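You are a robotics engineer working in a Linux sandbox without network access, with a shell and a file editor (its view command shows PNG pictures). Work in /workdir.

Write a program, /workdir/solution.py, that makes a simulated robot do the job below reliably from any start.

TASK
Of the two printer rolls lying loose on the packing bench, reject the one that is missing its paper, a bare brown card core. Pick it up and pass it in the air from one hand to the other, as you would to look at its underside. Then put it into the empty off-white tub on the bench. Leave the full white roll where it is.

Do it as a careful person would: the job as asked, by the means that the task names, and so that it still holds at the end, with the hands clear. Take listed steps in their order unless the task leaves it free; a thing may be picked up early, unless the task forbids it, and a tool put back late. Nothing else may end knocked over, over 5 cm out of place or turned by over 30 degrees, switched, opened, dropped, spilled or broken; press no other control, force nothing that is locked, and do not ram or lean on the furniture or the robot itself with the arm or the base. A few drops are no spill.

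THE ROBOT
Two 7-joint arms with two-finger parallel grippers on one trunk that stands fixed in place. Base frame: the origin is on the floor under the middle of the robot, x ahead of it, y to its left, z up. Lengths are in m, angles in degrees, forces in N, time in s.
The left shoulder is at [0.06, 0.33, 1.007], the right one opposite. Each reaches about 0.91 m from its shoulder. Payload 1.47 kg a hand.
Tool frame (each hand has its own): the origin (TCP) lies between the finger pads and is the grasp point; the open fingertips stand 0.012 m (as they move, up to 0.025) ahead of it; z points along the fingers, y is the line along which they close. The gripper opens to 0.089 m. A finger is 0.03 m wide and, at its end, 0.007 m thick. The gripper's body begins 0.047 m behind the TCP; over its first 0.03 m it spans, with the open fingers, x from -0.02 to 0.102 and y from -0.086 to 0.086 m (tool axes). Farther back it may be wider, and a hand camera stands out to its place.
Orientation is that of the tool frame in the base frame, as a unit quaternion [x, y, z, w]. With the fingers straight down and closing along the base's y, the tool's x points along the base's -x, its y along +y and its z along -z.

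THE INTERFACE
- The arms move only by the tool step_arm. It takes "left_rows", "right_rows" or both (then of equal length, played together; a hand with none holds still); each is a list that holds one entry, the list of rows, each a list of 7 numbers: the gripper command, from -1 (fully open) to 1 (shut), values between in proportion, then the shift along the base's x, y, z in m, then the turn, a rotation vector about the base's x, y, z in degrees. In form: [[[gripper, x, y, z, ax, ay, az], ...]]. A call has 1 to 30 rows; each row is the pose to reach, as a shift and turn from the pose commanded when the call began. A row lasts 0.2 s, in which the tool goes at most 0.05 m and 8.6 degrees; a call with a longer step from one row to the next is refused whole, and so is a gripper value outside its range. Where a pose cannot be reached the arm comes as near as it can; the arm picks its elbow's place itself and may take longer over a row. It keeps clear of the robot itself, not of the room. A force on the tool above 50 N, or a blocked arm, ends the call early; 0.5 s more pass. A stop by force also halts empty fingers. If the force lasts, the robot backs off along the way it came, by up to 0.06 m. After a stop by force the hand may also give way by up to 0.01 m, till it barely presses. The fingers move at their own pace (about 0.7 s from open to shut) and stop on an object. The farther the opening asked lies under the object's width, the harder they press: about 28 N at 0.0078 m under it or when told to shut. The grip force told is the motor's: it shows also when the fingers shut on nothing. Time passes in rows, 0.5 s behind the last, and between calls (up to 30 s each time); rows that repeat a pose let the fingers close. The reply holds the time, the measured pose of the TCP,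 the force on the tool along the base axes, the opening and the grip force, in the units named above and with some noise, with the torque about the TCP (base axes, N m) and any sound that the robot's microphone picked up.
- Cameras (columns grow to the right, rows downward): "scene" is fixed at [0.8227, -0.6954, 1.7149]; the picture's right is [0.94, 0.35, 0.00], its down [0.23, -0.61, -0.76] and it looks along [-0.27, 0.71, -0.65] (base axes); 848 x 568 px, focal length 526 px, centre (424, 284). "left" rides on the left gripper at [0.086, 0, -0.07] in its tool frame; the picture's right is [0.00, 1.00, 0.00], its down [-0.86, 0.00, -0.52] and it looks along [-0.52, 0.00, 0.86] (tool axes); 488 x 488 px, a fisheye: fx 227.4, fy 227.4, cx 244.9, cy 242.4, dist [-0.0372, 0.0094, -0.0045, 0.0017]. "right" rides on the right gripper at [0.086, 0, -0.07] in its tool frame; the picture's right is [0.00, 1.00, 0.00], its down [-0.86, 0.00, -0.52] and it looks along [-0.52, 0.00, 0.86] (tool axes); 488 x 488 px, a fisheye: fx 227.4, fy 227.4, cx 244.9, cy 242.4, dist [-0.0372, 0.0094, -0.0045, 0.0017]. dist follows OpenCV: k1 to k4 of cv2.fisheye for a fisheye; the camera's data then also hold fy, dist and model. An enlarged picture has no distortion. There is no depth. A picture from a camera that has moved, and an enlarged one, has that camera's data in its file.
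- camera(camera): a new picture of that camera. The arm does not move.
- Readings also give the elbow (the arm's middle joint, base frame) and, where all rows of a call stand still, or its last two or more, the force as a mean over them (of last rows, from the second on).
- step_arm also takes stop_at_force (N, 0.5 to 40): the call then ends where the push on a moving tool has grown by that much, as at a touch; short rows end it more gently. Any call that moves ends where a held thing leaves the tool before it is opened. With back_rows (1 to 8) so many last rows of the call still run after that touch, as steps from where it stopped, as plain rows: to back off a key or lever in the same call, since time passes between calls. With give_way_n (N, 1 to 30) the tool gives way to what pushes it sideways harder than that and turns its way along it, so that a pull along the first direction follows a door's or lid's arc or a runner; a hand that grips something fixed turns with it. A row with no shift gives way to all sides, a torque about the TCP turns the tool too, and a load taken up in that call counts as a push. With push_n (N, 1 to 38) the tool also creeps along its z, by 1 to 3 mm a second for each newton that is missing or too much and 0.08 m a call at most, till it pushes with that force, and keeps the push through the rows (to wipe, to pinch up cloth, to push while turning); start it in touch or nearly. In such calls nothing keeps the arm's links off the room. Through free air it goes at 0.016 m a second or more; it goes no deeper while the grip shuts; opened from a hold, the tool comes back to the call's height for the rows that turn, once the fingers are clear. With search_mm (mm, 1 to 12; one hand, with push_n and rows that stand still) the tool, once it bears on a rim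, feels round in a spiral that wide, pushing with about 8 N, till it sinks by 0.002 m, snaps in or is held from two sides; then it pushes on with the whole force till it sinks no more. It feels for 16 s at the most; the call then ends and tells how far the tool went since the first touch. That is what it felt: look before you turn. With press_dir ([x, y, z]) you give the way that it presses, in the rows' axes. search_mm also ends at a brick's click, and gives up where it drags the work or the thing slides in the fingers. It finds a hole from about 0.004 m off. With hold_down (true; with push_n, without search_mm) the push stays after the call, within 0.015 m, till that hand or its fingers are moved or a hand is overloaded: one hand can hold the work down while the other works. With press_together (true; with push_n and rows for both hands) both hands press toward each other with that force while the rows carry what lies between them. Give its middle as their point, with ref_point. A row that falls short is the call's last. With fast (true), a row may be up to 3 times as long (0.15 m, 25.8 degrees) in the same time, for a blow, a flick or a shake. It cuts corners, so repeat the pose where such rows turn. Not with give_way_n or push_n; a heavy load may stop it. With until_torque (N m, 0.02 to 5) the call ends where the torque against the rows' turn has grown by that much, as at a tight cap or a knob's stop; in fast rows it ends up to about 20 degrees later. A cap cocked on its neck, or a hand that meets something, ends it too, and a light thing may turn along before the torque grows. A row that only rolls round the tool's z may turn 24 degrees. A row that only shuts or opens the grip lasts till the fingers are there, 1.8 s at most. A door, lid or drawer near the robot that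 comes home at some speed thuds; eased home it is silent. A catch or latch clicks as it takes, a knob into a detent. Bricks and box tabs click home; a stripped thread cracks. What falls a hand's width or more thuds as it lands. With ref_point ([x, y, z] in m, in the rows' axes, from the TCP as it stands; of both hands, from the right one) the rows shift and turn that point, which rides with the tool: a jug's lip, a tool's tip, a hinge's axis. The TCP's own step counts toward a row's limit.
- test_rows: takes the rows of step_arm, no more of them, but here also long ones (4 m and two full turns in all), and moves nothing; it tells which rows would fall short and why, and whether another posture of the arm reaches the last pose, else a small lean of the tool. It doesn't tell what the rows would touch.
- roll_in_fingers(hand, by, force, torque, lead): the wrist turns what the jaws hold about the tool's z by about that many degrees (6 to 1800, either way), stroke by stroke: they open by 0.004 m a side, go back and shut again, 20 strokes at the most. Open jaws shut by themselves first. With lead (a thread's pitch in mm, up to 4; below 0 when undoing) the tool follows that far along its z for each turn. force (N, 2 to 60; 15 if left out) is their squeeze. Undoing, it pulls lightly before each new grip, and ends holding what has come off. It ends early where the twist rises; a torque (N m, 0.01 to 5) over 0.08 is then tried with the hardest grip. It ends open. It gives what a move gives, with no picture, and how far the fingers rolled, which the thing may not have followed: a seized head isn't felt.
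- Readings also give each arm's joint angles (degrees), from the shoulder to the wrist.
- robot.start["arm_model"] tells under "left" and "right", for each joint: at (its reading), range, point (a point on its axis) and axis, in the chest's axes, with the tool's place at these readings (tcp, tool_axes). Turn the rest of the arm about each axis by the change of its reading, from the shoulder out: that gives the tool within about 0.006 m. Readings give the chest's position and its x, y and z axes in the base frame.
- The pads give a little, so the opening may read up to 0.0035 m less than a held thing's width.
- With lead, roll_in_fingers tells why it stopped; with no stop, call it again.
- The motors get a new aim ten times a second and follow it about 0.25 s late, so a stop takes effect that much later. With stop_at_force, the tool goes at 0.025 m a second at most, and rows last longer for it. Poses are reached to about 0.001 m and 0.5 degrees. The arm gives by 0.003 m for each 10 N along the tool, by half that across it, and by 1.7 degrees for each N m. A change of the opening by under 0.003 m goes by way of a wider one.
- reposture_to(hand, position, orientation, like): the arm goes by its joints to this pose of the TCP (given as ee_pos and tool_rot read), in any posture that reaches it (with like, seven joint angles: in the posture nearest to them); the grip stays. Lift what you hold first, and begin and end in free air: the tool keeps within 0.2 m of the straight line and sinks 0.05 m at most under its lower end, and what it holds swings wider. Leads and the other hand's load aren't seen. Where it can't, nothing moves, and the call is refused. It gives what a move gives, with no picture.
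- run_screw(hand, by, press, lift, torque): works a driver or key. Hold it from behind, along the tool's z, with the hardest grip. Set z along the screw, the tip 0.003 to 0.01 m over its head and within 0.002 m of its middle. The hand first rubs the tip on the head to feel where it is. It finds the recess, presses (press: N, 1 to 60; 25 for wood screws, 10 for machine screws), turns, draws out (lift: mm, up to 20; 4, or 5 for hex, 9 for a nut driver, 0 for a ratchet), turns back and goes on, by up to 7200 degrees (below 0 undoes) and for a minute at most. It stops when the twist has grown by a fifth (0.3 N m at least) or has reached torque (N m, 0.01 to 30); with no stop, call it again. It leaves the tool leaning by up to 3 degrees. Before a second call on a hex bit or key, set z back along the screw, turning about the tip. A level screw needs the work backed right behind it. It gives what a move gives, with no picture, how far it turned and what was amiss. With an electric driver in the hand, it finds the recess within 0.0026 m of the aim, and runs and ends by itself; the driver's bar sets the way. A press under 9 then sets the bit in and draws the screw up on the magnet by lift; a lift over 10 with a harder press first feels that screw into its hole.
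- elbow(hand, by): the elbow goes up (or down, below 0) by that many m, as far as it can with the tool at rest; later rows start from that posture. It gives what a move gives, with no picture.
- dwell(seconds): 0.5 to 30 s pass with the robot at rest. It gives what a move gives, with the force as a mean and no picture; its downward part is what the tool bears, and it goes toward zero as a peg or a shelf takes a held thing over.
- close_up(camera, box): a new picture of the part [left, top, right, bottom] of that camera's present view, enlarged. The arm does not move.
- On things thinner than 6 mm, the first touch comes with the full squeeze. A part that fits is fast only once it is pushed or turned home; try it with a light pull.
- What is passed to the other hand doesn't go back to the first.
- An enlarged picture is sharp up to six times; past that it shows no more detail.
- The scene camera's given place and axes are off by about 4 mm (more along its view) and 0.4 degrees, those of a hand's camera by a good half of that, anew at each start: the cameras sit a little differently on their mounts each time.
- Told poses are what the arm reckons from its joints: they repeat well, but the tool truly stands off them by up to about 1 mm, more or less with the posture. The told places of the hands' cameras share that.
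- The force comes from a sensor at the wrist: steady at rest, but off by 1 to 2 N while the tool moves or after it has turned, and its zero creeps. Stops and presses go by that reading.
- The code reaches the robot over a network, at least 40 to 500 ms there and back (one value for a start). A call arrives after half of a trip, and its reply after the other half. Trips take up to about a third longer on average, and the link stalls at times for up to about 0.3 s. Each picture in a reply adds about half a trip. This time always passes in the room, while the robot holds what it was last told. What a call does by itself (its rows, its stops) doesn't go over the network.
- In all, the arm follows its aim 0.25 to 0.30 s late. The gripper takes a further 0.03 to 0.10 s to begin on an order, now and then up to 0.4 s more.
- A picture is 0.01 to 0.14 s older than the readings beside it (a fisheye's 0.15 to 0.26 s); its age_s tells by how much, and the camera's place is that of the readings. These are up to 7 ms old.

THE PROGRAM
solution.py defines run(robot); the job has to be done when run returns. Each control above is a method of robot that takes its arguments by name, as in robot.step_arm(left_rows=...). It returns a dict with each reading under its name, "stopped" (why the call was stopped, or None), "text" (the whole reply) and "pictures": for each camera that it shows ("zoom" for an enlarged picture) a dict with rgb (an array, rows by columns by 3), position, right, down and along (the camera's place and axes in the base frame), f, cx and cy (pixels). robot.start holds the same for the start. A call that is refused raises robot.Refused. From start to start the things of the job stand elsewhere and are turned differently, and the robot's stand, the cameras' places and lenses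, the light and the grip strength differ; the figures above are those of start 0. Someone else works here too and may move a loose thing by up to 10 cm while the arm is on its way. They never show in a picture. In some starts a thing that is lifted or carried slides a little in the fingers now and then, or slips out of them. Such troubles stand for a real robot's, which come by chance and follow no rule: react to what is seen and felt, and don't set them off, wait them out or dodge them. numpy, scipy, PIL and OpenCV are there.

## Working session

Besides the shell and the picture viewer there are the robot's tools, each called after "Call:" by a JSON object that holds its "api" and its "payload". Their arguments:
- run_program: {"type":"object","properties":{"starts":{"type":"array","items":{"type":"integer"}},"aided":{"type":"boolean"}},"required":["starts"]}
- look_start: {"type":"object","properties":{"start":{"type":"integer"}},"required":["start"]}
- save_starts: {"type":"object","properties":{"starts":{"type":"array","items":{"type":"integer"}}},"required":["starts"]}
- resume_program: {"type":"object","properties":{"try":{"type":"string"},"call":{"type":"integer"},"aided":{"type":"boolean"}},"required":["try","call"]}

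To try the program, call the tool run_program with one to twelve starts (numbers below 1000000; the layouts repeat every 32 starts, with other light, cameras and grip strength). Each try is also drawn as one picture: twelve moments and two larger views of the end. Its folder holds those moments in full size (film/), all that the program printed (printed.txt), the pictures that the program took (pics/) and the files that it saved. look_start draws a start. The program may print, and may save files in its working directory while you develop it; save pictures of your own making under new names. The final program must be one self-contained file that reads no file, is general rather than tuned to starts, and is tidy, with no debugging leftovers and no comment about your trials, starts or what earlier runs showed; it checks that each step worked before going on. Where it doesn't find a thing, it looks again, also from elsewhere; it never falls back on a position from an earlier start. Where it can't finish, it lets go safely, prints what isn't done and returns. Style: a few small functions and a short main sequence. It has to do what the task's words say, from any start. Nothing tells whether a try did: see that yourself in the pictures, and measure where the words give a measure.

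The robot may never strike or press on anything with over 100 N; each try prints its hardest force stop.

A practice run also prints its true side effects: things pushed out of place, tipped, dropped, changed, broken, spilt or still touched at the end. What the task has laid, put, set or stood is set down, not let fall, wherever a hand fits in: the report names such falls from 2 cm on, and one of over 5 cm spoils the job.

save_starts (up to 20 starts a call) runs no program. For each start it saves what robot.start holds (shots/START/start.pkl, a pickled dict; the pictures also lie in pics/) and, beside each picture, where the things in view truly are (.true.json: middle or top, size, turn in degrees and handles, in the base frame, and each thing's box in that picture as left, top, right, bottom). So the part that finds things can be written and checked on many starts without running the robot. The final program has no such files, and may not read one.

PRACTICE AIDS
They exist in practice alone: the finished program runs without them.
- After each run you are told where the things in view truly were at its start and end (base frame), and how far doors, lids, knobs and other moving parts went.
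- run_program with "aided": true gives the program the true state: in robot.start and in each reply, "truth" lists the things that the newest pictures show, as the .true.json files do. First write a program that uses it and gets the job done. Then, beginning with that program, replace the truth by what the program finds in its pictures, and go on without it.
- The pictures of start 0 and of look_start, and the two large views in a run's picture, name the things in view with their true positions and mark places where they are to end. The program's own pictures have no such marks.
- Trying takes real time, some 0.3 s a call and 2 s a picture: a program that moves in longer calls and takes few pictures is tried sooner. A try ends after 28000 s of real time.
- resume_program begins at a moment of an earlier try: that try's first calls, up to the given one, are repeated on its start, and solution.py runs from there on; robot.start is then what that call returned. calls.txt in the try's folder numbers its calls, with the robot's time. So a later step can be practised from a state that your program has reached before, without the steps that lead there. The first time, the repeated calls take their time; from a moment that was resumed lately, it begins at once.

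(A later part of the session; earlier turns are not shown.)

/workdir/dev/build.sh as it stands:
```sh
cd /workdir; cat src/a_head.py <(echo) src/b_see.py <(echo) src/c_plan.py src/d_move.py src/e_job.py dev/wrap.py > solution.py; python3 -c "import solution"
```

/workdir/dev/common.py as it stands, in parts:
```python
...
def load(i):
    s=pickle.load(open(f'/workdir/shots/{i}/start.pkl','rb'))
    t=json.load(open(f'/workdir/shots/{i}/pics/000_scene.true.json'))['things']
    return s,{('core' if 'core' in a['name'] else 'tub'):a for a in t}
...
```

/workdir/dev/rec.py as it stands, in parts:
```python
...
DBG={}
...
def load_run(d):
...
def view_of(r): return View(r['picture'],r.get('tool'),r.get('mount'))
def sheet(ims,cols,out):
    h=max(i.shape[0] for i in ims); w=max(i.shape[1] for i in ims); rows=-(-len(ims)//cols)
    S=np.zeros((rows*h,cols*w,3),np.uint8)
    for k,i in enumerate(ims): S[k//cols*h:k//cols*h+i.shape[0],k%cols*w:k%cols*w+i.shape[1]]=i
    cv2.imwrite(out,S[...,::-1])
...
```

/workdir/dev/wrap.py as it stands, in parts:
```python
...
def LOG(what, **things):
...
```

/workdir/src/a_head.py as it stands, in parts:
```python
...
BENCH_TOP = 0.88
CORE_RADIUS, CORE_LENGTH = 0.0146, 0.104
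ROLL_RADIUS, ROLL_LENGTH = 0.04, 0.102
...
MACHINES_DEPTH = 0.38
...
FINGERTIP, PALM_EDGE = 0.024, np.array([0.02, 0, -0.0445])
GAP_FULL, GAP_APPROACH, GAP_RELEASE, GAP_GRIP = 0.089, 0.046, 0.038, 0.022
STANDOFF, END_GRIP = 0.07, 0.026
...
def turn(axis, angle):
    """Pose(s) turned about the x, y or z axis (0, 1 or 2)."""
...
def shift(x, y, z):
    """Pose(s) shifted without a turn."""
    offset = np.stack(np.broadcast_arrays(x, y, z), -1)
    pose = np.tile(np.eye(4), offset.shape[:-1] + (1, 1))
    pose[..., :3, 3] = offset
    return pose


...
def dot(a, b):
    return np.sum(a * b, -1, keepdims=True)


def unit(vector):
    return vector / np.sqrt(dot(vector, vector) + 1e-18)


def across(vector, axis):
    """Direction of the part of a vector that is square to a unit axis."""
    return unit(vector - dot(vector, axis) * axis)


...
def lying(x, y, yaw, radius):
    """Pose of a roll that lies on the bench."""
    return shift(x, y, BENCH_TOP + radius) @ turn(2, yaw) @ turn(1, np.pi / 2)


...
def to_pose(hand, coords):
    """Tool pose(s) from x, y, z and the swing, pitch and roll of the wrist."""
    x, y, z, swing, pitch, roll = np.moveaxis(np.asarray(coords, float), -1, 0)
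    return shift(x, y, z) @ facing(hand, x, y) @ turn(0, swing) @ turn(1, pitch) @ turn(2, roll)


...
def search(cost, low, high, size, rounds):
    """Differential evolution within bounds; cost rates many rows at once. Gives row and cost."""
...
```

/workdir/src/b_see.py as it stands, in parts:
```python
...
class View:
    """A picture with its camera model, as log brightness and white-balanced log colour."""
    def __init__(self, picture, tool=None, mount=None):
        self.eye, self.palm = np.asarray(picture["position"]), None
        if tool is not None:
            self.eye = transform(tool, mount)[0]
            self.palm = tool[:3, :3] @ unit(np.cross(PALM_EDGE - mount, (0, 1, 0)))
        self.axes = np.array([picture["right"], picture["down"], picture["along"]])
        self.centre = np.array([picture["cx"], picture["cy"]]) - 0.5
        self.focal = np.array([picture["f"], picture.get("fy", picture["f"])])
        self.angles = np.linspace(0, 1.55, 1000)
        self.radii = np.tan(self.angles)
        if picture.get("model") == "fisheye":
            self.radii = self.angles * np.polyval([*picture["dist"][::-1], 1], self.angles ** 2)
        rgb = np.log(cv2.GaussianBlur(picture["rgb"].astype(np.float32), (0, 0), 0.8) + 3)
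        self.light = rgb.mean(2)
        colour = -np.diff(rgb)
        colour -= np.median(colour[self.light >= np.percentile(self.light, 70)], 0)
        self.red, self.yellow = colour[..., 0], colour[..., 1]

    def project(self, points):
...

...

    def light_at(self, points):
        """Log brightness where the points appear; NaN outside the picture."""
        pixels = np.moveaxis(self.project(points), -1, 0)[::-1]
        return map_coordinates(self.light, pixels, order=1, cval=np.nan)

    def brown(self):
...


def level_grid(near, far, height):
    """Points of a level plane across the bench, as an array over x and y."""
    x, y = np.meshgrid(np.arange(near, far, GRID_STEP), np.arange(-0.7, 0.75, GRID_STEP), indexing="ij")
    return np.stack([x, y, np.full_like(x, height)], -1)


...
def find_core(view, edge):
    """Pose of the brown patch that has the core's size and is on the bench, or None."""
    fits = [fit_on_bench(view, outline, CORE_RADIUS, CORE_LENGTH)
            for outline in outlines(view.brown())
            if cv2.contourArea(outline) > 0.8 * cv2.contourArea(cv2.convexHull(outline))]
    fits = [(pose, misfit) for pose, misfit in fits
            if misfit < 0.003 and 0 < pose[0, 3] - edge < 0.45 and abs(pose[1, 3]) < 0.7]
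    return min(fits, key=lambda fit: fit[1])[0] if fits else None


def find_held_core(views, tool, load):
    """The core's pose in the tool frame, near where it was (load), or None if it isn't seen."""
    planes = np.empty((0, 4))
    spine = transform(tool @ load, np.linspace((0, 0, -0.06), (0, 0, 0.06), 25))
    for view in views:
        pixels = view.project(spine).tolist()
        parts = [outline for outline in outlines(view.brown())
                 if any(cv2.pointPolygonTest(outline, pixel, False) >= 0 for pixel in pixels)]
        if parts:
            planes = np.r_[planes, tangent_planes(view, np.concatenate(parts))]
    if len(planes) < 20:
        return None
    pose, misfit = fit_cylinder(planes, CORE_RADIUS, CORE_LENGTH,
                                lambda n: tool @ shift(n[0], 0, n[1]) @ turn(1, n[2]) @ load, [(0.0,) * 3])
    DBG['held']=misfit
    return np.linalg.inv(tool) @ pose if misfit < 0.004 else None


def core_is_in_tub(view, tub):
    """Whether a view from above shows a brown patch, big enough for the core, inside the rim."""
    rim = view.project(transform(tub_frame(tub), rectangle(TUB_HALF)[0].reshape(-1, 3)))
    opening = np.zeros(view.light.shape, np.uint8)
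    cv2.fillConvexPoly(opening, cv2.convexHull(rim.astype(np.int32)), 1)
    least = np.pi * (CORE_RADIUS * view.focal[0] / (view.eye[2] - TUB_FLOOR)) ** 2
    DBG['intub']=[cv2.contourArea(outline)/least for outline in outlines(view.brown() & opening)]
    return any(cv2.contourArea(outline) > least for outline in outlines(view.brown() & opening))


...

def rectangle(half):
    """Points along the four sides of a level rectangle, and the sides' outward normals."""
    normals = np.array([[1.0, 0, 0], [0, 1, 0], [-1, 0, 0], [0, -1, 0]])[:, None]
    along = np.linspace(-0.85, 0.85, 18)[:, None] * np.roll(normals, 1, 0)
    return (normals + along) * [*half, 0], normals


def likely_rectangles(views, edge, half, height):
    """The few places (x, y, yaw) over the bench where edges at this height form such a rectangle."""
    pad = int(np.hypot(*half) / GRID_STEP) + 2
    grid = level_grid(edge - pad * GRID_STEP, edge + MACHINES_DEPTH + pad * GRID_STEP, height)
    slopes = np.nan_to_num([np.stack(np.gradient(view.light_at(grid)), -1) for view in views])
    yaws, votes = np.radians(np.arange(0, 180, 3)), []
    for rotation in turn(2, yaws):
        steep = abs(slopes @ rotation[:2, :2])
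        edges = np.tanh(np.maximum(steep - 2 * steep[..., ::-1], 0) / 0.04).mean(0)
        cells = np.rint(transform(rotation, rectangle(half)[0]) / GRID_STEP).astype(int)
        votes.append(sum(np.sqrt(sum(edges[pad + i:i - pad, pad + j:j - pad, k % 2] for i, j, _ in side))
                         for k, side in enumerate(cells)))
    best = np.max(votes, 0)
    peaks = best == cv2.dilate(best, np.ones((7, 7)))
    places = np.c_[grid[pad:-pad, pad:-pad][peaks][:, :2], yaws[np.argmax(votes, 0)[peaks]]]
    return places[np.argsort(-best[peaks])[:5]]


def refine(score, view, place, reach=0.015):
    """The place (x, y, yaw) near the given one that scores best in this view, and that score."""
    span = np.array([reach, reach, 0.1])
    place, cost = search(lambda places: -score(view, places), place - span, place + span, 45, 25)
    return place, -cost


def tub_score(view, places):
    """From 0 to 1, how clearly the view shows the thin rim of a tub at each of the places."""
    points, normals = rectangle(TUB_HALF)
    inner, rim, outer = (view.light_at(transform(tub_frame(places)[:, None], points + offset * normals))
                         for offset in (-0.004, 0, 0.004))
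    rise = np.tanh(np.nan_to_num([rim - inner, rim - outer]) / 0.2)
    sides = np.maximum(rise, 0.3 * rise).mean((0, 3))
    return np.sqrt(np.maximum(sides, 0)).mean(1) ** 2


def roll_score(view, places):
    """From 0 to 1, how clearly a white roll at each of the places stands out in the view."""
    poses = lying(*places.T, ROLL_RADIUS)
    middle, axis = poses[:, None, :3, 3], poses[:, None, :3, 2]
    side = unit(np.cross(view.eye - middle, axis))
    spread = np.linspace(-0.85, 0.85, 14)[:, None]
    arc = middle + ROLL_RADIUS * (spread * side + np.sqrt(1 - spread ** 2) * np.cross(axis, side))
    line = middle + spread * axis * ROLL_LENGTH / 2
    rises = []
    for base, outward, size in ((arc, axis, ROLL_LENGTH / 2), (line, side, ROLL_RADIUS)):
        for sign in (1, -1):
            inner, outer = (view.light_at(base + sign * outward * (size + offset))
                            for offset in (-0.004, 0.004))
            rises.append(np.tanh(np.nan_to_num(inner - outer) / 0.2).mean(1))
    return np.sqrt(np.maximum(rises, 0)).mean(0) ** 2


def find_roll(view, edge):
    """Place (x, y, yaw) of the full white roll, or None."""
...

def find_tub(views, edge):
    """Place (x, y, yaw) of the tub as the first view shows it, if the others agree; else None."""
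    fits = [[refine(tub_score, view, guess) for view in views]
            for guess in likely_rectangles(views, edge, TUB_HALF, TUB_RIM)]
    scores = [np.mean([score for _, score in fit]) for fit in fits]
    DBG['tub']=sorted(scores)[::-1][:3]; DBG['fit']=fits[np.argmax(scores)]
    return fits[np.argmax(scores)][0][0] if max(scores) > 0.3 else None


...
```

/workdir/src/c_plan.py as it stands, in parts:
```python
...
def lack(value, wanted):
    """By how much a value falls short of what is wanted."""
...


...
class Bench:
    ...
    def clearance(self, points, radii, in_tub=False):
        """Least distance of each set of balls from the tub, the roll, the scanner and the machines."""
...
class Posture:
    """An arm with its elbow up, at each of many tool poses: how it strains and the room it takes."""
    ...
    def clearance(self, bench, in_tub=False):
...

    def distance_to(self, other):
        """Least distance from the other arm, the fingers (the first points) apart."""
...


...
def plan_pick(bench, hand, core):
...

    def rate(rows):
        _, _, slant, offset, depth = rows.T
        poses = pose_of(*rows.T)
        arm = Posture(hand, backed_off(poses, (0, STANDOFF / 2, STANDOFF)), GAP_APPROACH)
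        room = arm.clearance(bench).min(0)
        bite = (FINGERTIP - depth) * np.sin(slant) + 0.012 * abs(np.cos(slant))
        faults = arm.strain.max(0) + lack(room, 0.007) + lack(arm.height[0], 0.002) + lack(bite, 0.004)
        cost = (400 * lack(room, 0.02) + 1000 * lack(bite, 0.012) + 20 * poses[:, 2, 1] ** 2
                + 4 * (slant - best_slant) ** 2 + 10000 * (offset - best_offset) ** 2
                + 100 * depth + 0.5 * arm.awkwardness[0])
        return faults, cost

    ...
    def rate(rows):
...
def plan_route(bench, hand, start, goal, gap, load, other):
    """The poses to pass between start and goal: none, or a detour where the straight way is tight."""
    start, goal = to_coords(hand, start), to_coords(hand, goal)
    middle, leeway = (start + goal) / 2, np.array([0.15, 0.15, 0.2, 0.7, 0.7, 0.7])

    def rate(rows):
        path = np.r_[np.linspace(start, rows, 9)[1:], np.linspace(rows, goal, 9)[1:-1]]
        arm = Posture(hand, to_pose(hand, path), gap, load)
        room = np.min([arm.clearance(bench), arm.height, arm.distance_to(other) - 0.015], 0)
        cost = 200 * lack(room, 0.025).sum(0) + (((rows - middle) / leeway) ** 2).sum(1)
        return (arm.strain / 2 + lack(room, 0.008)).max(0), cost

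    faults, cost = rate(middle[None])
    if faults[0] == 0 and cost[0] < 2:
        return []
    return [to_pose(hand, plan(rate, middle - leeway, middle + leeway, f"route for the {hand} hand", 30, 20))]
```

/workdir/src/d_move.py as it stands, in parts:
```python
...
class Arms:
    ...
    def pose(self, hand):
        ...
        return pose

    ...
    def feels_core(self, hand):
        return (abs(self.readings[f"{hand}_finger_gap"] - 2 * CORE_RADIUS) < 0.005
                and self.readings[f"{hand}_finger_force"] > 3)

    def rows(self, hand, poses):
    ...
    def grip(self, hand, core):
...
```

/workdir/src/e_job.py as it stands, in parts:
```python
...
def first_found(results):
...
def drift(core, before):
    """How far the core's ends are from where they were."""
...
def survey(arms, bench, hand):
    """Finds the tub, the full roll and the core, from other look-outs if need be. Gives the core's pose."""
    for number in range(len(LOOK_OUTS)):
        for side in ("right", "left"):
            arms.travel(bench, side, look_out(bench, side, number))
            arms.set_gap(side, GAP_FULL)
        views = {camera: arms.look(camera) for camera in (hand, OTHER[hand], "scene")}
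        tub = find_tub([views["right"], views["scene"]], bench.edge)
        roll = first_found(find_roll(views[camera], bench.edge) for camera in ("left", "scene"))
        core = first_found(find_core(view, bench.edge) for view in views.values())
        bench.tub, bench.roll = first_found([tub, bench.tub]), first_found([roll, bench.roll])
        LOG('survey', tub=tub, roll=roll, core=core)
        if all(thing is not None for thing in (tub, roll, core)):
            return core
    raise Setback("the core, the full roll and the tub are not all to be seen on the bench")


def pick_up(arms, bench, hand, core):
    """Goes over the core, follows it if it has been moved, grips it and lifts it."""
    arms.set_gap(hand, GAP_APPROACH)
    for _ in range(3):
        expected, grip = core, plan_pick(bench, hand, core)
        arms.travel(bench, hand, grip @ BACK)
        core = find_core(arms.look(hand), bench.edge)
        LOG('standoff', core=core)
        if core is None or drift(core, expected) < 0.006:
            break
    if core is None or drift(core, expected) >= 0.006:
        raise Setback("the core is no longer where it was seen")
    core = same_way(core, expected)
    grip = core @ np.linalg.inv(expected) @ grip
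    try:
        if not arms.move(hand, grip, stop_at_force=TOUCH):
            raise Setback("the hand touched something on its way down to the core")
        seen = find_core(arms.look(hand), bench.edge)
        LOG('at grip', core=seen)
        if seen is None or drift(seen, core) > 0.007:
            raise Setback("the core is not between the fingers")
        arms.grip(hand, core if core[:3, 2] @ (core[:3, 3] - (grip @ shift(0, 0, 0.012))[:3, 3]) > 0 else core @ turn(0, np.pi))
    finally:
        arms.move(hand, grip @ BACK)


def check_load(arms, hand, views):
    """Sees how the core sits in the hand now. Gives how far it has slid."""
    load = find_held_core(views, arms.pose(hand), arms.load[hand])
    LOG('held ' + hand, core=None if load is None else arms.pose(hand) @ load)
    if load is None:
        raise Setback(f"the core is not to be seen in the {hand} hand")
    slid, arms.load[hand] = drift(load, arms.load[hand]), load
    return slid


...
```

```bash
cd /workdir && python3 - <<'E'
p='src/b_see.py'; s=open(p).read()
def cut(s,a,b,new):
    i=s.index(a); j=s.index(b,i); return s[:i]+new+s[j:]
s=s.replace('''        self.red, self.yellow = colour[..., 0], colour[..., 1]
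''','''        red, yellow = colour[..., 0], colour[..., 1]
        self.brown = (red - 0.15 * yellow > 0.055) & (yellow > 0.4 * red)
        self.warmth = (red - 0.15 * yellow) * np.exp((self.light - np.median(self.light)) / 2)
''')
s=cut(s,'    def light_at(','def level_grid','''    def sample(self, channel, points):
        """A channel's values where the points appear; NaN outside the picture."""
        pixels = np.moveaxis(self.project(points), -1, 0)[::-1]
        return map_coordinates(channel, pixels, order=1, cval=np.nan)

    def light_at(self, points):
        return self.sample(self.light, points)


''')
s=s.replace('view.brown()','view.brown')
s=cut(s,'def find_held_core','def core_is_in_tub','''def border_contrast(view, channel, poses, radius, length, pixels):
    """Inside less outside, at points along both ends and both sides of a cylinder's visible mantle."""
    middle, axis = poses[:, None, :3, 3], poses[:, None, :3, 2]
    front = across(view.eye - middle, axis)
    spread = np.linspace(-0.9, 0.9, 14)[:, None]
    around = np.r_[spread, spread, np.ones((14, 1)), -np.ones((14, 1))]
    along, on_side = np.roll(around, 28, 0), abs(around) == 1
    angle = around * np.arccos(np.minimum(radius / dot(view.eye - middle, front), 1))
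    radial = np.cos(angle) * front + np.sin(angle) * np.cross(axis, front)
    rays = unit(middle + radius * radial + along * axis * length / 2 - view.eye)
    outward = np.where(on_side, radial, along * unit(np.cross(np.cross(axis, radial), rays)))
    inner, outer = (view.sample(channel, view.eye + rays + step * outward / view.focal[0])
                    for step in (-pixels, pixels))
    seen = True if view.palm is None else rays @ view.palm < -0.025
    return np.nan_to_num((inner - outer) * seen).reshape(-1, 4, 14)


def find_held_core(views, tool, load):
    """The core's pose in the tool frame, near where it was (load), or None if it isn't seen."""
    def loads(rows):
        return shift(rows[:, 0], 0, rows[:, 1] + 0.012) @ turn(1, rows[:, 2]) @ shift(0, 0, -0.012) @ load

    def dullness(rows):
        contrast = [border_contrast(view, view.warmth, tool @ loads(rows), CORE_RADIUS, CORE_LENGTH, pixels)
                    for view in views for pixels in (1.5, 4)]
        return np.linalg.norm(rows * (2, 2, 0.1), axis=1) - np.tanh(np.array(contrast) / 0.15).mean((0, 2, 3))

    span = np.array([0.025, 0.025, 0.4])
    best, cost = search(dullness, -span, span, 120, 25)
    DBG['held']=-cost/1000
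    return loads(best[None])[0] if cost < -0.15 else None


''')
s=cut(s,'def refine(','def tub_score','''def refine(score, view, place, span):
    """The place (x, y, yaw) within a span of the given one that scores best in this view, and its score."""
    place, cost = search(lambda places: -score(view, places), place - span, place + span, 45, 25)
    return place, -cost


''')
s=s.replace('refine(tub_score, view, guess)','refine(tub_score, view, guess, (0.015, 0.015, 0.1))')
s=cut(s,'def roll_score','def find_tub','''def roll_score(view, places):
    """From 0 to 1, how clearly a white roll at each of the places stands out in the view."""
    contrast = border_contrast(view, view.light, lying(*places.T, ROLL_RADIUS), ROLL_RADIUS, ROLL_LENGTH, 2.5)
    return np.sqrt(np.maximum(np.tanh(contrast / 0.2).mean(2), 0)).mean(1) ** 2


def find_roll(view, edge):
    """Place (x, y, yaw) of the full white roll, sought at the brightest spots on the bench, or None."""
    grid = level_grid(edge, edge + MACHINES_DEPTH, BENCH_TOP + 1.7 * ROLL_RADIUS)
    light = np.nan_to_num(view.light_at(grid))
    glow = cv2.GaussianBlur(cv2.morphologyEx(light, cv2.MORPH_TOPHAT, np.ones((27, 27))), (0, 0), 4)
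    fits = [refine(roll_score, view, spot * (1, 1, 0), (0.025, 0.025, 1.7)) for spot in grid[peaks(glow)]]
    place, score = max(fits, key=lambda fit: fit[1])
    DBG['roll']=[f[1] for f in fits]
    return place if score > 0.45 else None


''')
s=s.replace('''def rectangle(half):''','''def peaks(values):
    """Indices of the five highest peaks of a map."""
    tops = np.where(values == cv2.dilate(values, np.ones((7, 7))), values, -np.inf)
    return np.unravel_index(np.argsort(-tops, axis=None)[:5], values.shape)


def rectangle(half):''')
s=cut(s,'    best = np.max(votes, 0)','def refine(','''    best = peaks(np.max(votes, 0))
    return np.c_[grid[pad:-pad, pad:-pad][best][:, :2], yaws[np.argmax(votes, 0)[best]]]


''')
open(p,'w').write(s)
E
cat > dev/t10.py <<'E'
exec(open('/workdir/dev/rec.py').read())
W=pickle.load(open('dev/worlds.pkl','rb'))
for d in sorted(glob.glob('runs/009*')+glob.glob('runs/010*')):
    R=load_run(d); e,c,u,rl=W[int(d.split('start')[1])%32]; t=np.r_[rl['centre'][:2],np.pi/2]; o=d[-7:]
    for r in [r for r in R if r['camera']!='right'][:2]:
        v=view_of(r); p=find_roll(v,e)
        o+=' | %s %s'%(None if p is None else np.int32(np.r_[1000*(p-t)[:2],(np.degrees(p[2])+0)%180-90]),np.array(DBG['roll']))
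    print(o)
E
OMP_NUM_THREADS=1 python3 dev/t10.py
```

```text
_start0 | [  187 -1099   -75] [0.61 0.42 0.42 0.35 0.53] | [ -87 -668  -61] [0.09 0.71 0.23 0.3  0.08]
start17 | None [0.4  0.29 0.24 0.26 0.36] | None [0.11 0.06 0.33 0.35 0.17]
_start3 | [  196 -1036   -75] [0.82 0.65 0.23 0.46 0.43] | [ -67 -940   79] [0.09 0.45 0.3  0.14 0.15]
_start1 | None [0.44 0.22 0.23 0.41 0.17] | [ 163 -656   70] [0.05 0.29 0.47 0.37 0.5 ]
start10 | [ 226 -997  -78] [0.63 0.41 0.37 0.39 0.25] | [-10 -49   0] [0.33 0.34 0.49 0.19 0.1 ]
start11 | [ 139 -921  -12] [0.63 0.45 0.19 0.35 0.43] | [  13 -922   69] [0.13 0.5  0.53 0.24 0.15]
start12 | [ 189 -980   -1] [0.39 0.36 0.24 0.58 0.51] | None [0.07 0.12 0.35 0.22 0.33]
start13 | [ 157 -926   18] [0.39 0.62 0.36 0.25 0.18] | None [0.04 0.24 0.17 0.39 0.25]
_start2 | [  234 -1064   -76] [0.44 0.57 0.35 0.2  0.33] | None [0.07 0.13 0.27 0.3  0.25]
_start4 | [  77 -923   50] [0.38 0.48 0.34 0.45 0.34] | None [0.08 0.22 0.14 0.3  0.33]
_start5 | [  247 -1051   -73] [0.39 0.52 0.44 0.34 0.22] | None [0.07 0.42 0.24 0.18 0.1 ]
_start6 | [ 265 -931  -14] [0.57 0.32 0.19 0.66 0.29] | [  0 -35  -1] [0.03 0.55 0.59 0.55 0.36]
_start7 | [ 206 -978  -11] [0.51 0.38 0.28 0.63 0.45] | None [0.1  0.25 0.07 0.19 0.15]
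_start8 | [  260 -1025   -70] [0.26 0.36 0.24 0.21 0.56] | [ -88 -591   19] [0.09 0.07 0.14 0.35 0.52]
_start9 | [ 188 -986   32] [0.5  0.32 0.22 0.39 0.17] | [ -1 -29   0] [0.32 0.55 0.18 0.18 0.08]
```

```bash
cd /workdir && cat > dev/t11.py <<'E'
exec(open('/workdir/dev/rec.py').read())
W=pickle.load(open('dev/worlds.pkl','rb')); ims=[]
for d in ('009_start17','010_start7','010_start11','010_start6','009_start3'):
    R=load_run('runs/'+d); e,c,u,rl=W[int(d.split('start')[1])%32]; t=np.r_[rl['centre'][:2],np.pi/2]
    for r in [r for r in R if r['camera']!='right'][:2]:
        v=view_of(r); g=level_grid(e,e+MACHINES_DEPTH,BENCH_TOP+0.068); l=v.light_at(g); l=np.nan_to_num(l-np.nanmedian(l))
        ims.append(cv2.resize(np.dstack([np.clip(128+l*200,0,255).astype(np.uint8)]*3),None,fx=2,fy=2)); print(d,r['camera'],refine(roll_score,v,t,np.array([.01,.01,.1]))[1])
sheet(ims,2,'dev/a.png')
E
OMP_NUM_THREADS=1 python3 dev/t11.py
```

```text
009_start17 left 0.75320345
009_start17 scene 0.0
010_start7 left 0.68148077
010_start7 scene 0.012027937
010_start11 left 0.72886217
010_start11 scene 0.04717586
010_start6 left 0.851973
010_start6 scene 0.5041646
009_start3 left 0.7300688
009_start3 scene 0.02642697
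```

View /workdir/dev/a.png

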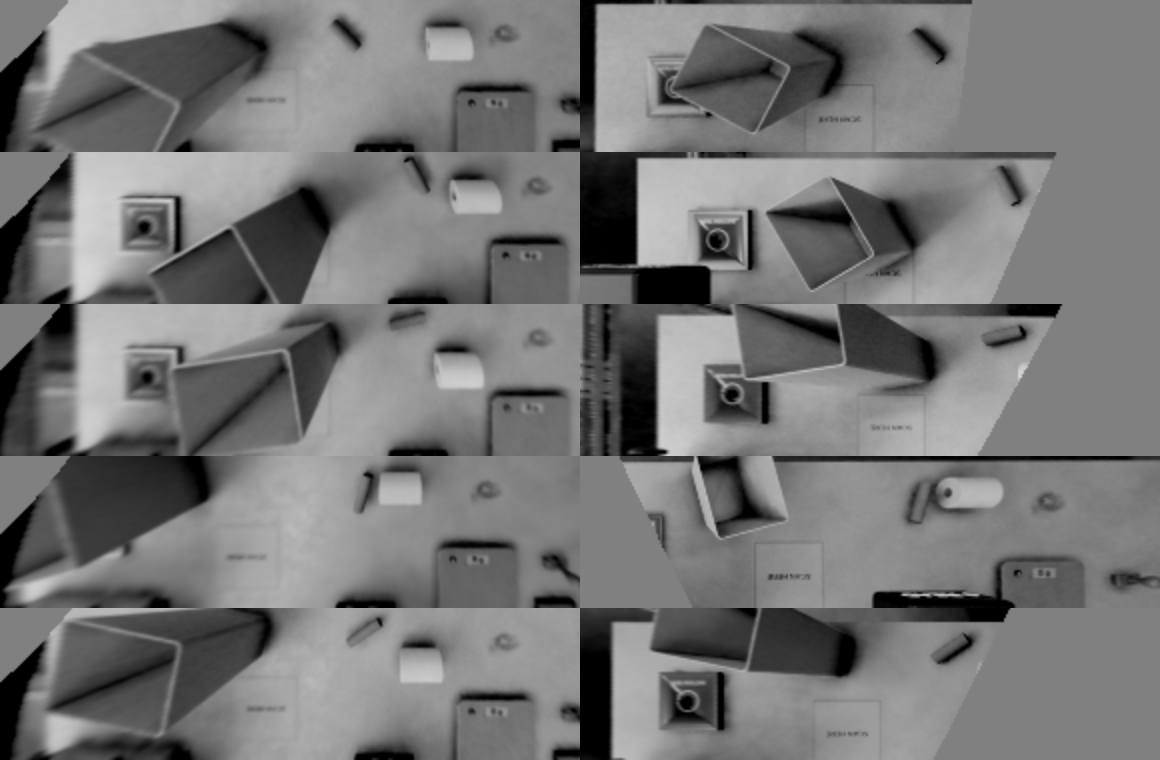

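```bash
cd /workdir && python3 - <<'E'
p='src/b_see.py'; s=open(p).read()
s=s.replace('''    light = np.nan_to_num(view.light_at(grid))
    glow =''','''    grid = grid[:, abs(grid[0, :, 1] - view.eye[1]) < 0.35]
    light = view.light_at(grid)
    light = np.fmax(light, np.nanmedian(light))
    glow =''').replace('sought at the brightest spots on the bench','sought at bright spots under the camera')
open(p,'w').write(s)
p='src/a_head.py'; s=open(p).read()
s=s.replace('0.038, 0.022','0.038, 0.025')
open(p,'w').write(s)
E
cat > dev/t10.py <<'E'
exec(open('/workdir/dev/rec.py').read())
W=pickle.load(open('dev/worlds.pkl','rb'))
def show(d,vs):
    e,c,u,rl=W[int(d.split('start')[1])%32]; t=np.r_[rl['centre'][:2],np.pi/2]; o=d[5:]
    for v in vs:
        p=find_roll(v,e)
        o+=' | %s %s'%(None if p is None else np.int32(np.r_[1000*(p-t)[:2],(np.degrees(p[2])+0)%180-90]),np.array([DBG['roll'][0],max(DBG['roll'][1:])]))
    print(o)
for d in sorted(glob.glob('runs/009*')+glob.glob('runs/010*')):
    R=load_run(d); show(d,[view_of(r) for r in R if r['camera']=='left' and r['tool'][2,3]>1.2][:2])
for d in sorted(glob.glob('runs/008*')):
    o=pickle.load(open(d+'/out.pkl','rb')); show(d,[View(o[1]['pictures']['left'])])
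E
OMP_NUM_THREADS=1 python3 dev/t10.py
cat > dev/t12.py <<'E'
exec(open('/workdir/dev/rec.py').read())
for d in sorted(glob.glob('runs/009*')+glob.glob('runs/010*')):
    R=load_run(d); L=[r for r in R if r['camera']=='left']
    if not any(r['holds'] for r in L): continue
    g=[r for r in L if not r['holds']][-1]; c=g['T']['spent card core']; load=np.linalg.inv(g['tool'])@lying(*c['centre'][:2],np.radians(c['yaw']),CORE_RADIUS); o=d[5:]
    for k,r in list(enumerate(R))[:12]:
        if r['camera']=='left' and r['holds']:
            vs=[view_of(r)]+([view_of(R[k+1])] if R[k+1]['t']==r['t'] else [])
            for pert in (np.eye(4),shift(0.01,0,-0.005)@turn(1,0.2)):
                l=find_held_core(vs,r['tool'],pert@load); o+=' | %d %s %.2f'%(len(vs),None if l is None else round(1000*drift(l,load),1),1000*DBG['held'])
    print(o)
E
OMP_NUM_THREADS=1 python3 dev/t12.py
```

```text
009_start0 | [ 0 -2  3] [0.83 0.15]
009_start17 | [ 0 -2  3] [0.75 0.3 ]
009_start3 | [3 0 0] [0.73 0.29]
010_start1 | [ 0 -3  2] [0.66 0.2 ]
010_start10 | [2 0 1] [0.71 0.22] | [2 0 1] [0.74 0.23]
010_start11 | [ 3 -3  5] [0.73 0.41] | [ 5 -6  7] [0.64 0.32]
010_start12 | [ 1 -5  2] [0.8  0.23]
010_start13 | [ 2 -1  1] [0.67 0.28] | [ 2 -1  1] [0.69 0.28]
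010_start2 | [ 2 -1  2] [0.82 0.35] | [ 3 -1  1] [0.83 0.26]
010_start4 | [ 1 -3  2] [0.76 0.11] | [ 1 -3  2] [0.77 0.18]
010_start5 | [-2 -3  2] [0.84 0.51] | [-1 -3  1] [0.84 0.53]
010_start6 | [ 0 -2  0] [0.85 0.18] | [ 1 -1  0] [0.86 0.19]
010_start7 | [ 3 -7  6] [0.68 0.33] | [  3 -13   7] [0.58 0.22]
010_start8 | [1 0 1] [0.67 0.26]
010_start9 | [ 0 -2  1] [0.78 0.25]
008_start12 | [ 2 -6  2] [0.76 0.21]
008_start13 | [ 0 -2  2] [0.7  0.27]
008_start14 | [5 2 3] [0.74 0.18]
008_start15 | [1 5 0] [0.82 0.36]
008_start16 | [ 1 -5  3] [0.71 0.41]
008_start17 | [ 2 -2  3] [0.52 0.25]
008_start18 | [ 1 -8  2] [0.74 0.41]
008_start19 | [-2 -4  2] [0.7 0.2]
008_start20 | [  1 -10   3] [0.79 0.31]
008_start21 | [-3 -2  1] [0.8  0.29]
008_start22 | [ 2 -3  1] [0.77 0.36]
008_start23 | [1 0 3] [0.79 0.38]
009_start0 | 1 2.5 0.34 | 1 4.0 0.30 | 2 1.4 0.32 | 2 9.7 0.29 | 2 0.8 0.31 | 2 3.5 0.29
009_start17 | 1 0.8 0.28 | 1 1.2 0.25 | 2 0.8 0.26 | 2 0.9 0.23
009_start3 | 1 3.8 0.23 | 1 13.1 0.21 | 2 2.8 0.27 | 2 3.5 0.25
010_start1 | 1 2.9 0.26 | 1 4.3 0.23 | 2 1.1 0.29 | 2 1.1 0.26
010_start12 | 1 16.9 0.20 | 1 15.9 0.19 | 2 2.2 0.18 | 2 None 0.15 | 2 2.0 0.16 | 2 None 0.13
010_start8 | 1 9.7 0.27 | 1 11.0 0.24 | 2 3.8 0.24 | 2 4.7 0.23
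010_start9 | 1 6.9 0.25 | 1 13.7 0.23 | 2 1.7 0.32 | 2 1.9 0.29
```

```bash
cd /workdir && python3 - <<'E'
def cut(s,a,b,new):
    i=s.index(a); j=s.index(b,i) if b else len(s); return s[:i]+new+s[j:]
p='src/c_plan.py'; s=open(p).read()
s=cut(s,'''    def rate(rows):
        path = np.r_''','    faults, cost = rate(middle[None])','''    def rate(rows):
        path = np.r_[np.linspace(start, rows, 9), np.linspace(rows, goal, 9)[1:]]
        arm = Posture(hand, to_pose(hand, path), gap, load)
        room = np.min([arm.clearance(bench), arm.height, arm.distance_to(other) - 0.015], 0)
        wanted = min(room[[0, -1]].min(), 0.03)  # the way need not be easier than its two ends
        faults = lack(arm.strain[[0, -1]].max(), arm.strain) / 2 + lack(room, min(wanted, 0.008))
        return faults.max(0), 200 * lack(room, wanted).sum(0) + (((rows - middle) / leeway) ** 2).sum(1)

''')
s=s.replace('if faults[0] == 0 and cost[0] < 2:','if faults[0] < 0.001 and cost[0] < 2:')
open(p,'w').write(s)
p='src/b_see.py'; s=open(p).read()
s=s.replace('if cost < -0.15 else None','if cost < -0.05 else None')
open(p,'w').write(s)
p='src/d_move.py'; s=open(p).read()
s=s.replace('''        return (abs(self.readings[f"{hand}_finger_gap"] - 2 * CORE_RADIUS) < 0.005
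                and self.readings[f"{hand}_finger_force"] > 3)''','''        return (abs(self.readings[f"{hand}_finger_gap"] - 2 * CORE_RADIUS) < 0.0035
                and self.readings[f"{hand}_finger_force"] > 2)''')
open(p,'w').write(s)
p='src/e_job.py'; s=open(p).read()
s=s.replace('''first_found(find_roll(views[camera], bench.edge) for camera in ("left", "scene"))''','''find_roll(views["left"], bench.edge)''')
s=cut(s,'        seen = find_core','        arms.grip(hand, core if','')
s=s.replace('''    slid, arms.load[hand] = drift(load, arms.load[hand]), load
    return slid''','''    LOG('   nominal', core=arms.pose(hand) @ arms.load[hand], slid=drift(load, arms.load[hand]))
    REC[-1]['check'] = (hand, len(views), arms.pose(hand), arms.load[hand])
    return 0''')
open(p,'w').write(s)
E
bash dev/build.sh
```

```text
(no output)
```

Call:
{"api": "run_program", "payload": {"starts": [2,4,5,6,7,10,11,12,13,14,15,16], "aided": true}}

```text
start 2: the program ran to its end; ended at 251 s after 156 calls; force stops 0; side effects: none; picture: runs/011_start2/film.png
truly, at the start (base frame, m): spent card core middle [0.655, 0.206, 0.895], turned 63.0 degrees; white tub middle [0.832, -0.048, 0.98], turned 45.0 degrees
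truly, at the end (base frame, m): spent card core middle [0.836, -0.097, 0.936], turned -8.0 degrees; white tub middle [0.832, -0.048, 0.98], turned 45.0 degrees; paper roll middle [0.72, 0.358, 0.92], turned -90.0 degrees
truly, parts that move: print button slides from 0 (shut) to 5 (open) mm: -0 at the start, -0 to -0 on the way, -0 at the end; printer lid turns from 0 (shut) to 100 (open) degrees: -0 at the start, -0 to -0 on the way, -0 at the end; start button slides from 0 (shut) to 5 (open) mm: -0 at the start, -0 to -0 on the way, -0 at the end; main switch turns from 0 (shut) to 90 (open) degrees: 90 at the start, 90 to 90 on the way, 90 at the end
Setback: the core, the full roll and the tub are not all to be seen on the bench.
Setback: the core, the full roll and the tub are not all to be seen on the bench.
Setback: the core, the full roll and the tub are not all to be seen on the bench.
Setback: the core, the full roll and the tub are not all to be seen on the bench.
Setback: the core, the full roll and the tub are not all to be seen on the bench.
Not done.
t 251 cpu 33

start 4: the program ran to its end; ended at 109 s after 39 calls; force stops 0; side effects: none; picture: runs/011_start4/film.png
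truly, at the start (base frame, m): spent card core middle [0.732, 0.232, 0.895], turned 0.0 degrees; white tub middle [0.74, -0.183, 0.98], turned -84.0 degrees
truly, at the end (base frame, m): spent card core middle [0.756, -0.216, 0.936], turned -131.0 degrees; white tub middle [0.74, -0.183, 0.98], turned -84.0 degrees; paper roll middle [0.622, 0.4, 0.92], turned -90.0 degrees
truly, parts that move: print button slides from 0 (shut) to 5 (open) mm: -0 at the start, -0 to -0 on the way, -0 at the end; printer lid turns from 0 (shut) to 100 (open) degrees: -0 at the start, -0 to -0 on the way, -0 at the end; start button slides from 0 (shut) to 5 (open) mm: -0 at the start, -0 to -0 on the way, -0 at the end; main switch turns from 0 (shut) to 90 (open) degrees: 90 at the start, 90 to 90 on the way, 90 at the end; stop button slides from 0 (shut) to 5 (open) mm: -0 at the start, -0 to -0 on the way, -0 at the end; reset button slides from 0 (shut) to 5 (open) mm: -0 at the start, -0 to -0 on the way, -0 at the end; emergency stop button slides from 0 (shut) to 13 (open) mm: 0 at the start, 0 to 0 on the way, 0 at the end
Done: the core was passed from hand to hand and is in the tub.
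t 109 cpu 10

start 5: the program ran to its end; ended at 110 s after 43 calls; force stops 0; side effects: none; picture: runs/011_start5/film.png
truly, at the start (base frame, m): spent card core middle [0.834, 0.248, 0.895], turned 151.0 degrees; white tub middle [0.814, -0.004, 0.98], turned -104.0 degrees
truly, at the end (base frame, m): spent card core middle [0.8, -0.049, 0.936], turned 146.0 degrees; white tub middle [0.826, -0.072, 0.98], turned -104.0 degrees; paper roll middle [0.82, 0.384, 0.92], turned -90.0 degrees
truly, parts that move: print button slides from 0 (shut) to 5 (open) mm: -0 at the start, -0 to -0 on the way, -0 at the end; printer lid turns from 0 (shut) to 100 (open) degrees: -0 at the start, -0 to -0 on the way, -0 at the end; kitchen scale tare button slides from 0 (shut) to 2 (open) mm: -0 at the start, -0 to -0 on the way, -0 at the end
Done: the core was passed from hand to hand and is in the tub.
t 110 cpu 15

start 6: the program ran to its end; ended at 105 s after 39 calls; force stops 0; side effects: none; picture: runs/011_start6/film.png
truly, at the start (base frame, m): spent card core middle [0.714, 0.194, 0.895], turned -16.0 degrees; white tub middle [0.683, -0.334, 0.98], turned -165.0 degrees
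truly, at the end (base frame, m): spent card core middle [0.706, -0.344, 0.936], turned -17.0 degrees; white tub middle [0.683, -0.334, 0.98], turned -165.0 degrees; paper roll middle [0.689, 0.3, 0.92], turned -90.0 degrees
truly, parts that move: print button slides from 0 (shut) to 5 (open) mm: -0 at the start, -0 to -0 on the way, -0 at the end; kitchen scale tare button slides from 0 (shut) to 2 (open) mm: -0 at the start, -0 to -0 on the way, -0 at the end; printer lid turns from 0 (shut) to 100 (open) degrees: -0 at the start, -0 to -0 on the way, -0 at the end; start button slides from 0 (shut) to 5 (open) mm: -0 at the start, -0 to -0 on the way, -0 at the end; main switch turns from 0 (shut) to 90 (open) degrees: 90 at the start, 90 to 90 on the way, 90 at the end; stop button slides from 0 (shut) to 5 (open) mm: -0 at the start, -0 to -0 on the way, -0 at the end
Done: the core was passed from hand to hand and is in the tub.
t 104 cpu 10

start 7: the program ran to its end; ended at 98 s after 44 calls; force stops 0; side effects: none; picture: runs/011_start7/film.png
truly, at the start (base frame, m): spent card core middle [0.675, 0.347, 0.895], turned -152.0 degrees; white tub middle [0.808, 0.006, 0.98], turned -150.0 degrees
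truly, at the end (base frame, m): spent card core middle [0.818, 0.05, 0.937], turned -150.0 degrees; white tub middle [0.877, 0.048, 0.98], turned -150.0 degrees; paper roll middle [0.72, 0.496, 0.92], turned -90.0 degrees
truly, parts that move: print button slides from 0 (shut) to 5 (open) mm: -0 at the start, -0 to -0 on the way, -0 at the end; printer lid turns from 0 (shut) to 100 (open) degrees: -0 at the start, -0 to -0 on the way, -0 at the end; kitchen scale tare button slides from 0 (shut) to 2 (open) mm: -0 at the start, -0 to -0 on the way, -0 at the end; start button slides from 0 (shut) to 5 (open) mm: -0 at the start, -0 to -0 on the way, -0 at the end; main switch turns from 0 (shut) to 90 (open) degrees: 90 at the start, 90 to 90 on the way, 90 at the end
Done: the core was passed from hand to hand and is in the tub.
t 98 cpu 14

start 10: the program ran to its end; ended at 100 s after 39 calls; force stops 0; side effects: none; picture: runs/011_start10/film.png
truly, at the start (base frame, m): spent card core middle [0.765, 0.198, 0.895], turned -14.0 degrees; white tub middle [0.824, -0.336, 0.98], turned -26.0 degrees
truly, at the end (base frame, m): spent card core middle [0.858, -0.339, 0.936], turned -69.0 degrees; white tub middle [0.824, -0.336, 0.98], turned -26.0 degrees; paper roll middle [0.826, 0.3, 0.92], turned -90.0 degrees
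truly, parts that move: kitchen scale tare button slides from 0 (shut) to 2 (open) mm: -0 at the start, -0 to -0 on the way, -0 at the end; print button slides from 0 (shut) to 5 (open) mm: -0 at the start, -0 to -0 on the way, -0 at the end; start button slides from 0 (shut) to 5 (open) mm: -0 at the start, -0 to -0 on the way, -0 at the end; main switch turns from 0 (shut) to 90 (open) degrees: 90 at the start, 90 to 90 on the way, 90 at the end; emergency stop button slides from 0 (shut) to 13 (open) mm: 0 at the start, 0 to 0 on the way, 0 at the end; stop button slides from 0 (shut) to 5 (open) mm: -0 at the start, -0 to -0 on the way, -0 at the end; reset button slides from 0 (shut) to 5 (open) mm: -0 at the start, -0 to -0 on the way, -0 at the end
Done: the core was passed from hand to hand and is in the tub.
t 100 cpu 11

start 11: the program ran to its end; ended at 167 s after 91 calls; force stops 0; side effects: none; picture: runs/011_start11/film.png
truly, at the start (base frame, m): spent card core middle [0.609, 0.32, 0.895], turned 104.0 degrees; white tub middle [0.685, 0.028, 0.98], turned 99.0 degrees
truly, at the end (base frame, m): spent card core middle [0.708, 0.032, 0.936], turned -131.0 degrees; white tub middle [0.685, 0.028, 0.98], turned 99.0 degrees; paper roll middle [0.729, 0.45, 0.92], turned -90.0 degrees
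truly, parts that move: print button slides from 0 (shut) to 5 (open) mm: -0 at the start, -0 to -0 on the way, -0 at the end; kitchen scale tare button slides from 0 (shut) to 2 (open) mm: -0 at the start, -0 to -0 on the way, -0 at the end; printer lid turns from 0 (shut) to 100 (open) degrees: -0 at the start, -0 to -0 on the way, -0 at the end; start button slides from 0 (shut) to 5 (open) mm: -0 at the start, -0 to -0 on the way, -0 at the end; main switch turns from 0 (shut) to 90 (open) degrees: 90 at the start, 90 to 90 on the way, 90 at the end
Setback: the core, the full roll and the tub are not all to be seen on the bench.
Setback: the core, the full roll and the tub are not all to be seen on the bench.
Done: the core was passed from hand to hand and is in the tub.
t 167 cpu 21

start 12: the program ran to its end; ended at 93 s after 39 calls; force stops 0; side effects: none; picture: runs/011_start12/film.png
truly, at the start (base frame, m): spent card core middle [0.808, 0.151, 0.895], turned 168.0 degrees; white tub middle [0.811, -0.121, 0.98], turned 79.0 degrees
truly, at the end (base frame, m): spent card core middle [0.784, -0.117, 0.936], turned 151.0 degrees; white tub middle [0.811, -0.121, 0.98], turned 79.0 degrees; paper roll middle [0.77, 0.418, 0.92], turned -90.0 degrees
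truly, parts that move: print button slides from 0 (shut) to 5 (open) mm: -0 at the start, -0 to -0 on the way, -0 at the end; printer lid turns from 0 (shut) to 100 (open) degrees: -0 at the start, -0 to -0 on the way, -0 at the end; kitchen scale tare button slides from 0 (shut) to 2 (open) mm: -0 at the start, -0 to -0 on the way, -0 at the end; start button slides from 0 (shut) to 5 (open) mm: -0 at the start, -0 to -0 on the way, -0 at the end; main switch turns from 0 (shut) to 90 (open) degrees: 90 at the start, 90 to 90 on the way, 90 at the end
Done: the core was passed from hand to hand and is in the tub.
t 93 cpu 11

start 13: the program ran to its end; ended at 104 s after 39 calls; force stops 0; side effects: none; picture: runs/011_start13/film.png
truly, at the start (base frame, m): spent card core middle [0.795, 0.142, 0.895], turned -26.0 degrees; white tub middle [0.735, -0.203, 0.98], turned -57.0 degrees
truly, at the end (base frame, m): spent card core middle [0.768, -0.222, 0.936], turned -102.0 degrees; white tub middle [0.735, -0.203, 0.98], turned -57.0 degrees; paper roll middle [0.808, 0.3, 0.92], turned -90.0 degrees
truly, parts that move: print button slides from 0 (shut) to 5 (open) mm: -0 at the start, -0 to -0 on the way, -0 at the end; printer lid turns from 0 (shut) to 100 (open) degrees: -0 at the start, -0 to -0 on the way, -0 at the end; kitchen scale tare button slides from 0 (shut) to 2 (open) mm: -0 at the start, -0 to -0 on the way, -0 at the end; start button slides from 0 (shut) to 5 (open) mm: -0 at the start, -0 to -0 on the way, -0 at the end; main switch turns from 0 (shut) to 90 (open) degrees: 90 at the start, 90 to 90 on the way, 90 at the end
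Done: the core was passed from hand to hand and is in the tub.
t 104 cpu 10

start 14: the program ran to its end; ended at 98 s after 43 calls; force stops 0; side effects: none; picture: runs/011_start14/film.png
truly, at the start (base frame, m): spent card core middle [0.768, 0.265, 0.895], turned 96.0 degrees; white tub middle [0.846, -0.297, 0.98], turned 101.0 degrees
truly, at the end (base frame, m): spent card core middle [0.833, -0.288, 0.936], turned -98.0 degrees; white tub middle [0.846, -0.297, 0.98], turned 101.0 degrees; paper roll middle [0.863, 0.35, 0.92], turned -90.0 degrees
truly, parts that move: print button slides from 0 (shut) to 5 (open) mm: -0 at the start, -0 to -0 on the way, -0 at the end; kitchen scale tare button slides from 0 (shut) to 2 (open) mm: -0 at the start, -0 to -0 on the way, -0 at the end; start button slides from 0 (shut) to 5 (open) mm: -0 at the start, -0 to -0 on the way, -0 at the end; stop button slides from 0 (shut) to 5 (open) mm: -0 at the start, -0 to -0 on the way, -0 at the end; main switch turns from 0 (shut) to 90 (open) degrees: 90 at the start, 90 to 90 on the way, 90 at the end; reset button slides from 0 (shut) to 5 (open) mm: -0 at the start, -0 to -0 on the way, -0 at the end; emergency stop button slides from 0 (shut) to 13 (open) mm: 0 at the start, 0 to 0 on the way, 0 at the end
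Done: the core was passed from hand to hand and is in the tub.
t 98 cpu 13

start 15: the program ran to its end; ended at 104 s after 41 calls; force stops 0; side effects: none; picture: runs/011_start15/film.png
truly, at the start (base frame, m): spent card core middle [0.78, 0.206, 0.895], turned 51.0 degrees; white tub middle [0.753, -0.063, 0.98], turned -25.0 degrees
truly, at the end (base frame, m): spent card core middle [0.775, -0.056, 0.936], turned -155.0 degrees; white tub middle [0.753, -0.063, 0.98], turned -25.0 degrees; paper roll middle [0.72, 0.342, 0.92], turned -90.0 degrees
truly, parts that move: print button slides from 0 (shut) to 5 (open) mm: -0 at the start, -0 to -0 on the way, -0 at the end; printer lid turns from 0 (shut) to 100 (open) degrees: -0 at the start, -0 to -0 on the way, -0 at the end
Done: the core was passed from hand to hand and is in the tub.
t 104 cpu 12

start 16: the program ran to its end; ended at 103 s after 42 calls; force stops 0; side effects: none; picture: runs/011_start16/film.png
truly, at the start (base frame, m): spent card core middle [0.737, 0.222, 0.895], turned -35.0 degrees; white tub middle [0.726, -0.018, 0.98], turned 129.0 degrees
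truly, at the end (base frame, m): spent card core middle [0.786, -0.039, 0.936], turned -98.0 degrees; white tub middle [0.726, -0.018, 0.98], turned 129.0 degrees; paper roll middle [0.67, 0.408, 0.92], turned -90.0 degrees
truly, parts that move: print button slides from 0 (shut) to 5 (open) mm: -0 at the start, -0 to -0 on the way, -0 at the end; printer lid turns from 0 (shut) to 100 (open) degrees: -0 at the start, -0 to -0 on the way, -0 at the end; kitchen scale tare button slides from 0 (shut) to 2 (open) mm: -0 at the start, -0 to -0 on the way, -0 at the end
Done: the core was passed from hand to hand and is in the tub.
t 103 cpu 14
```

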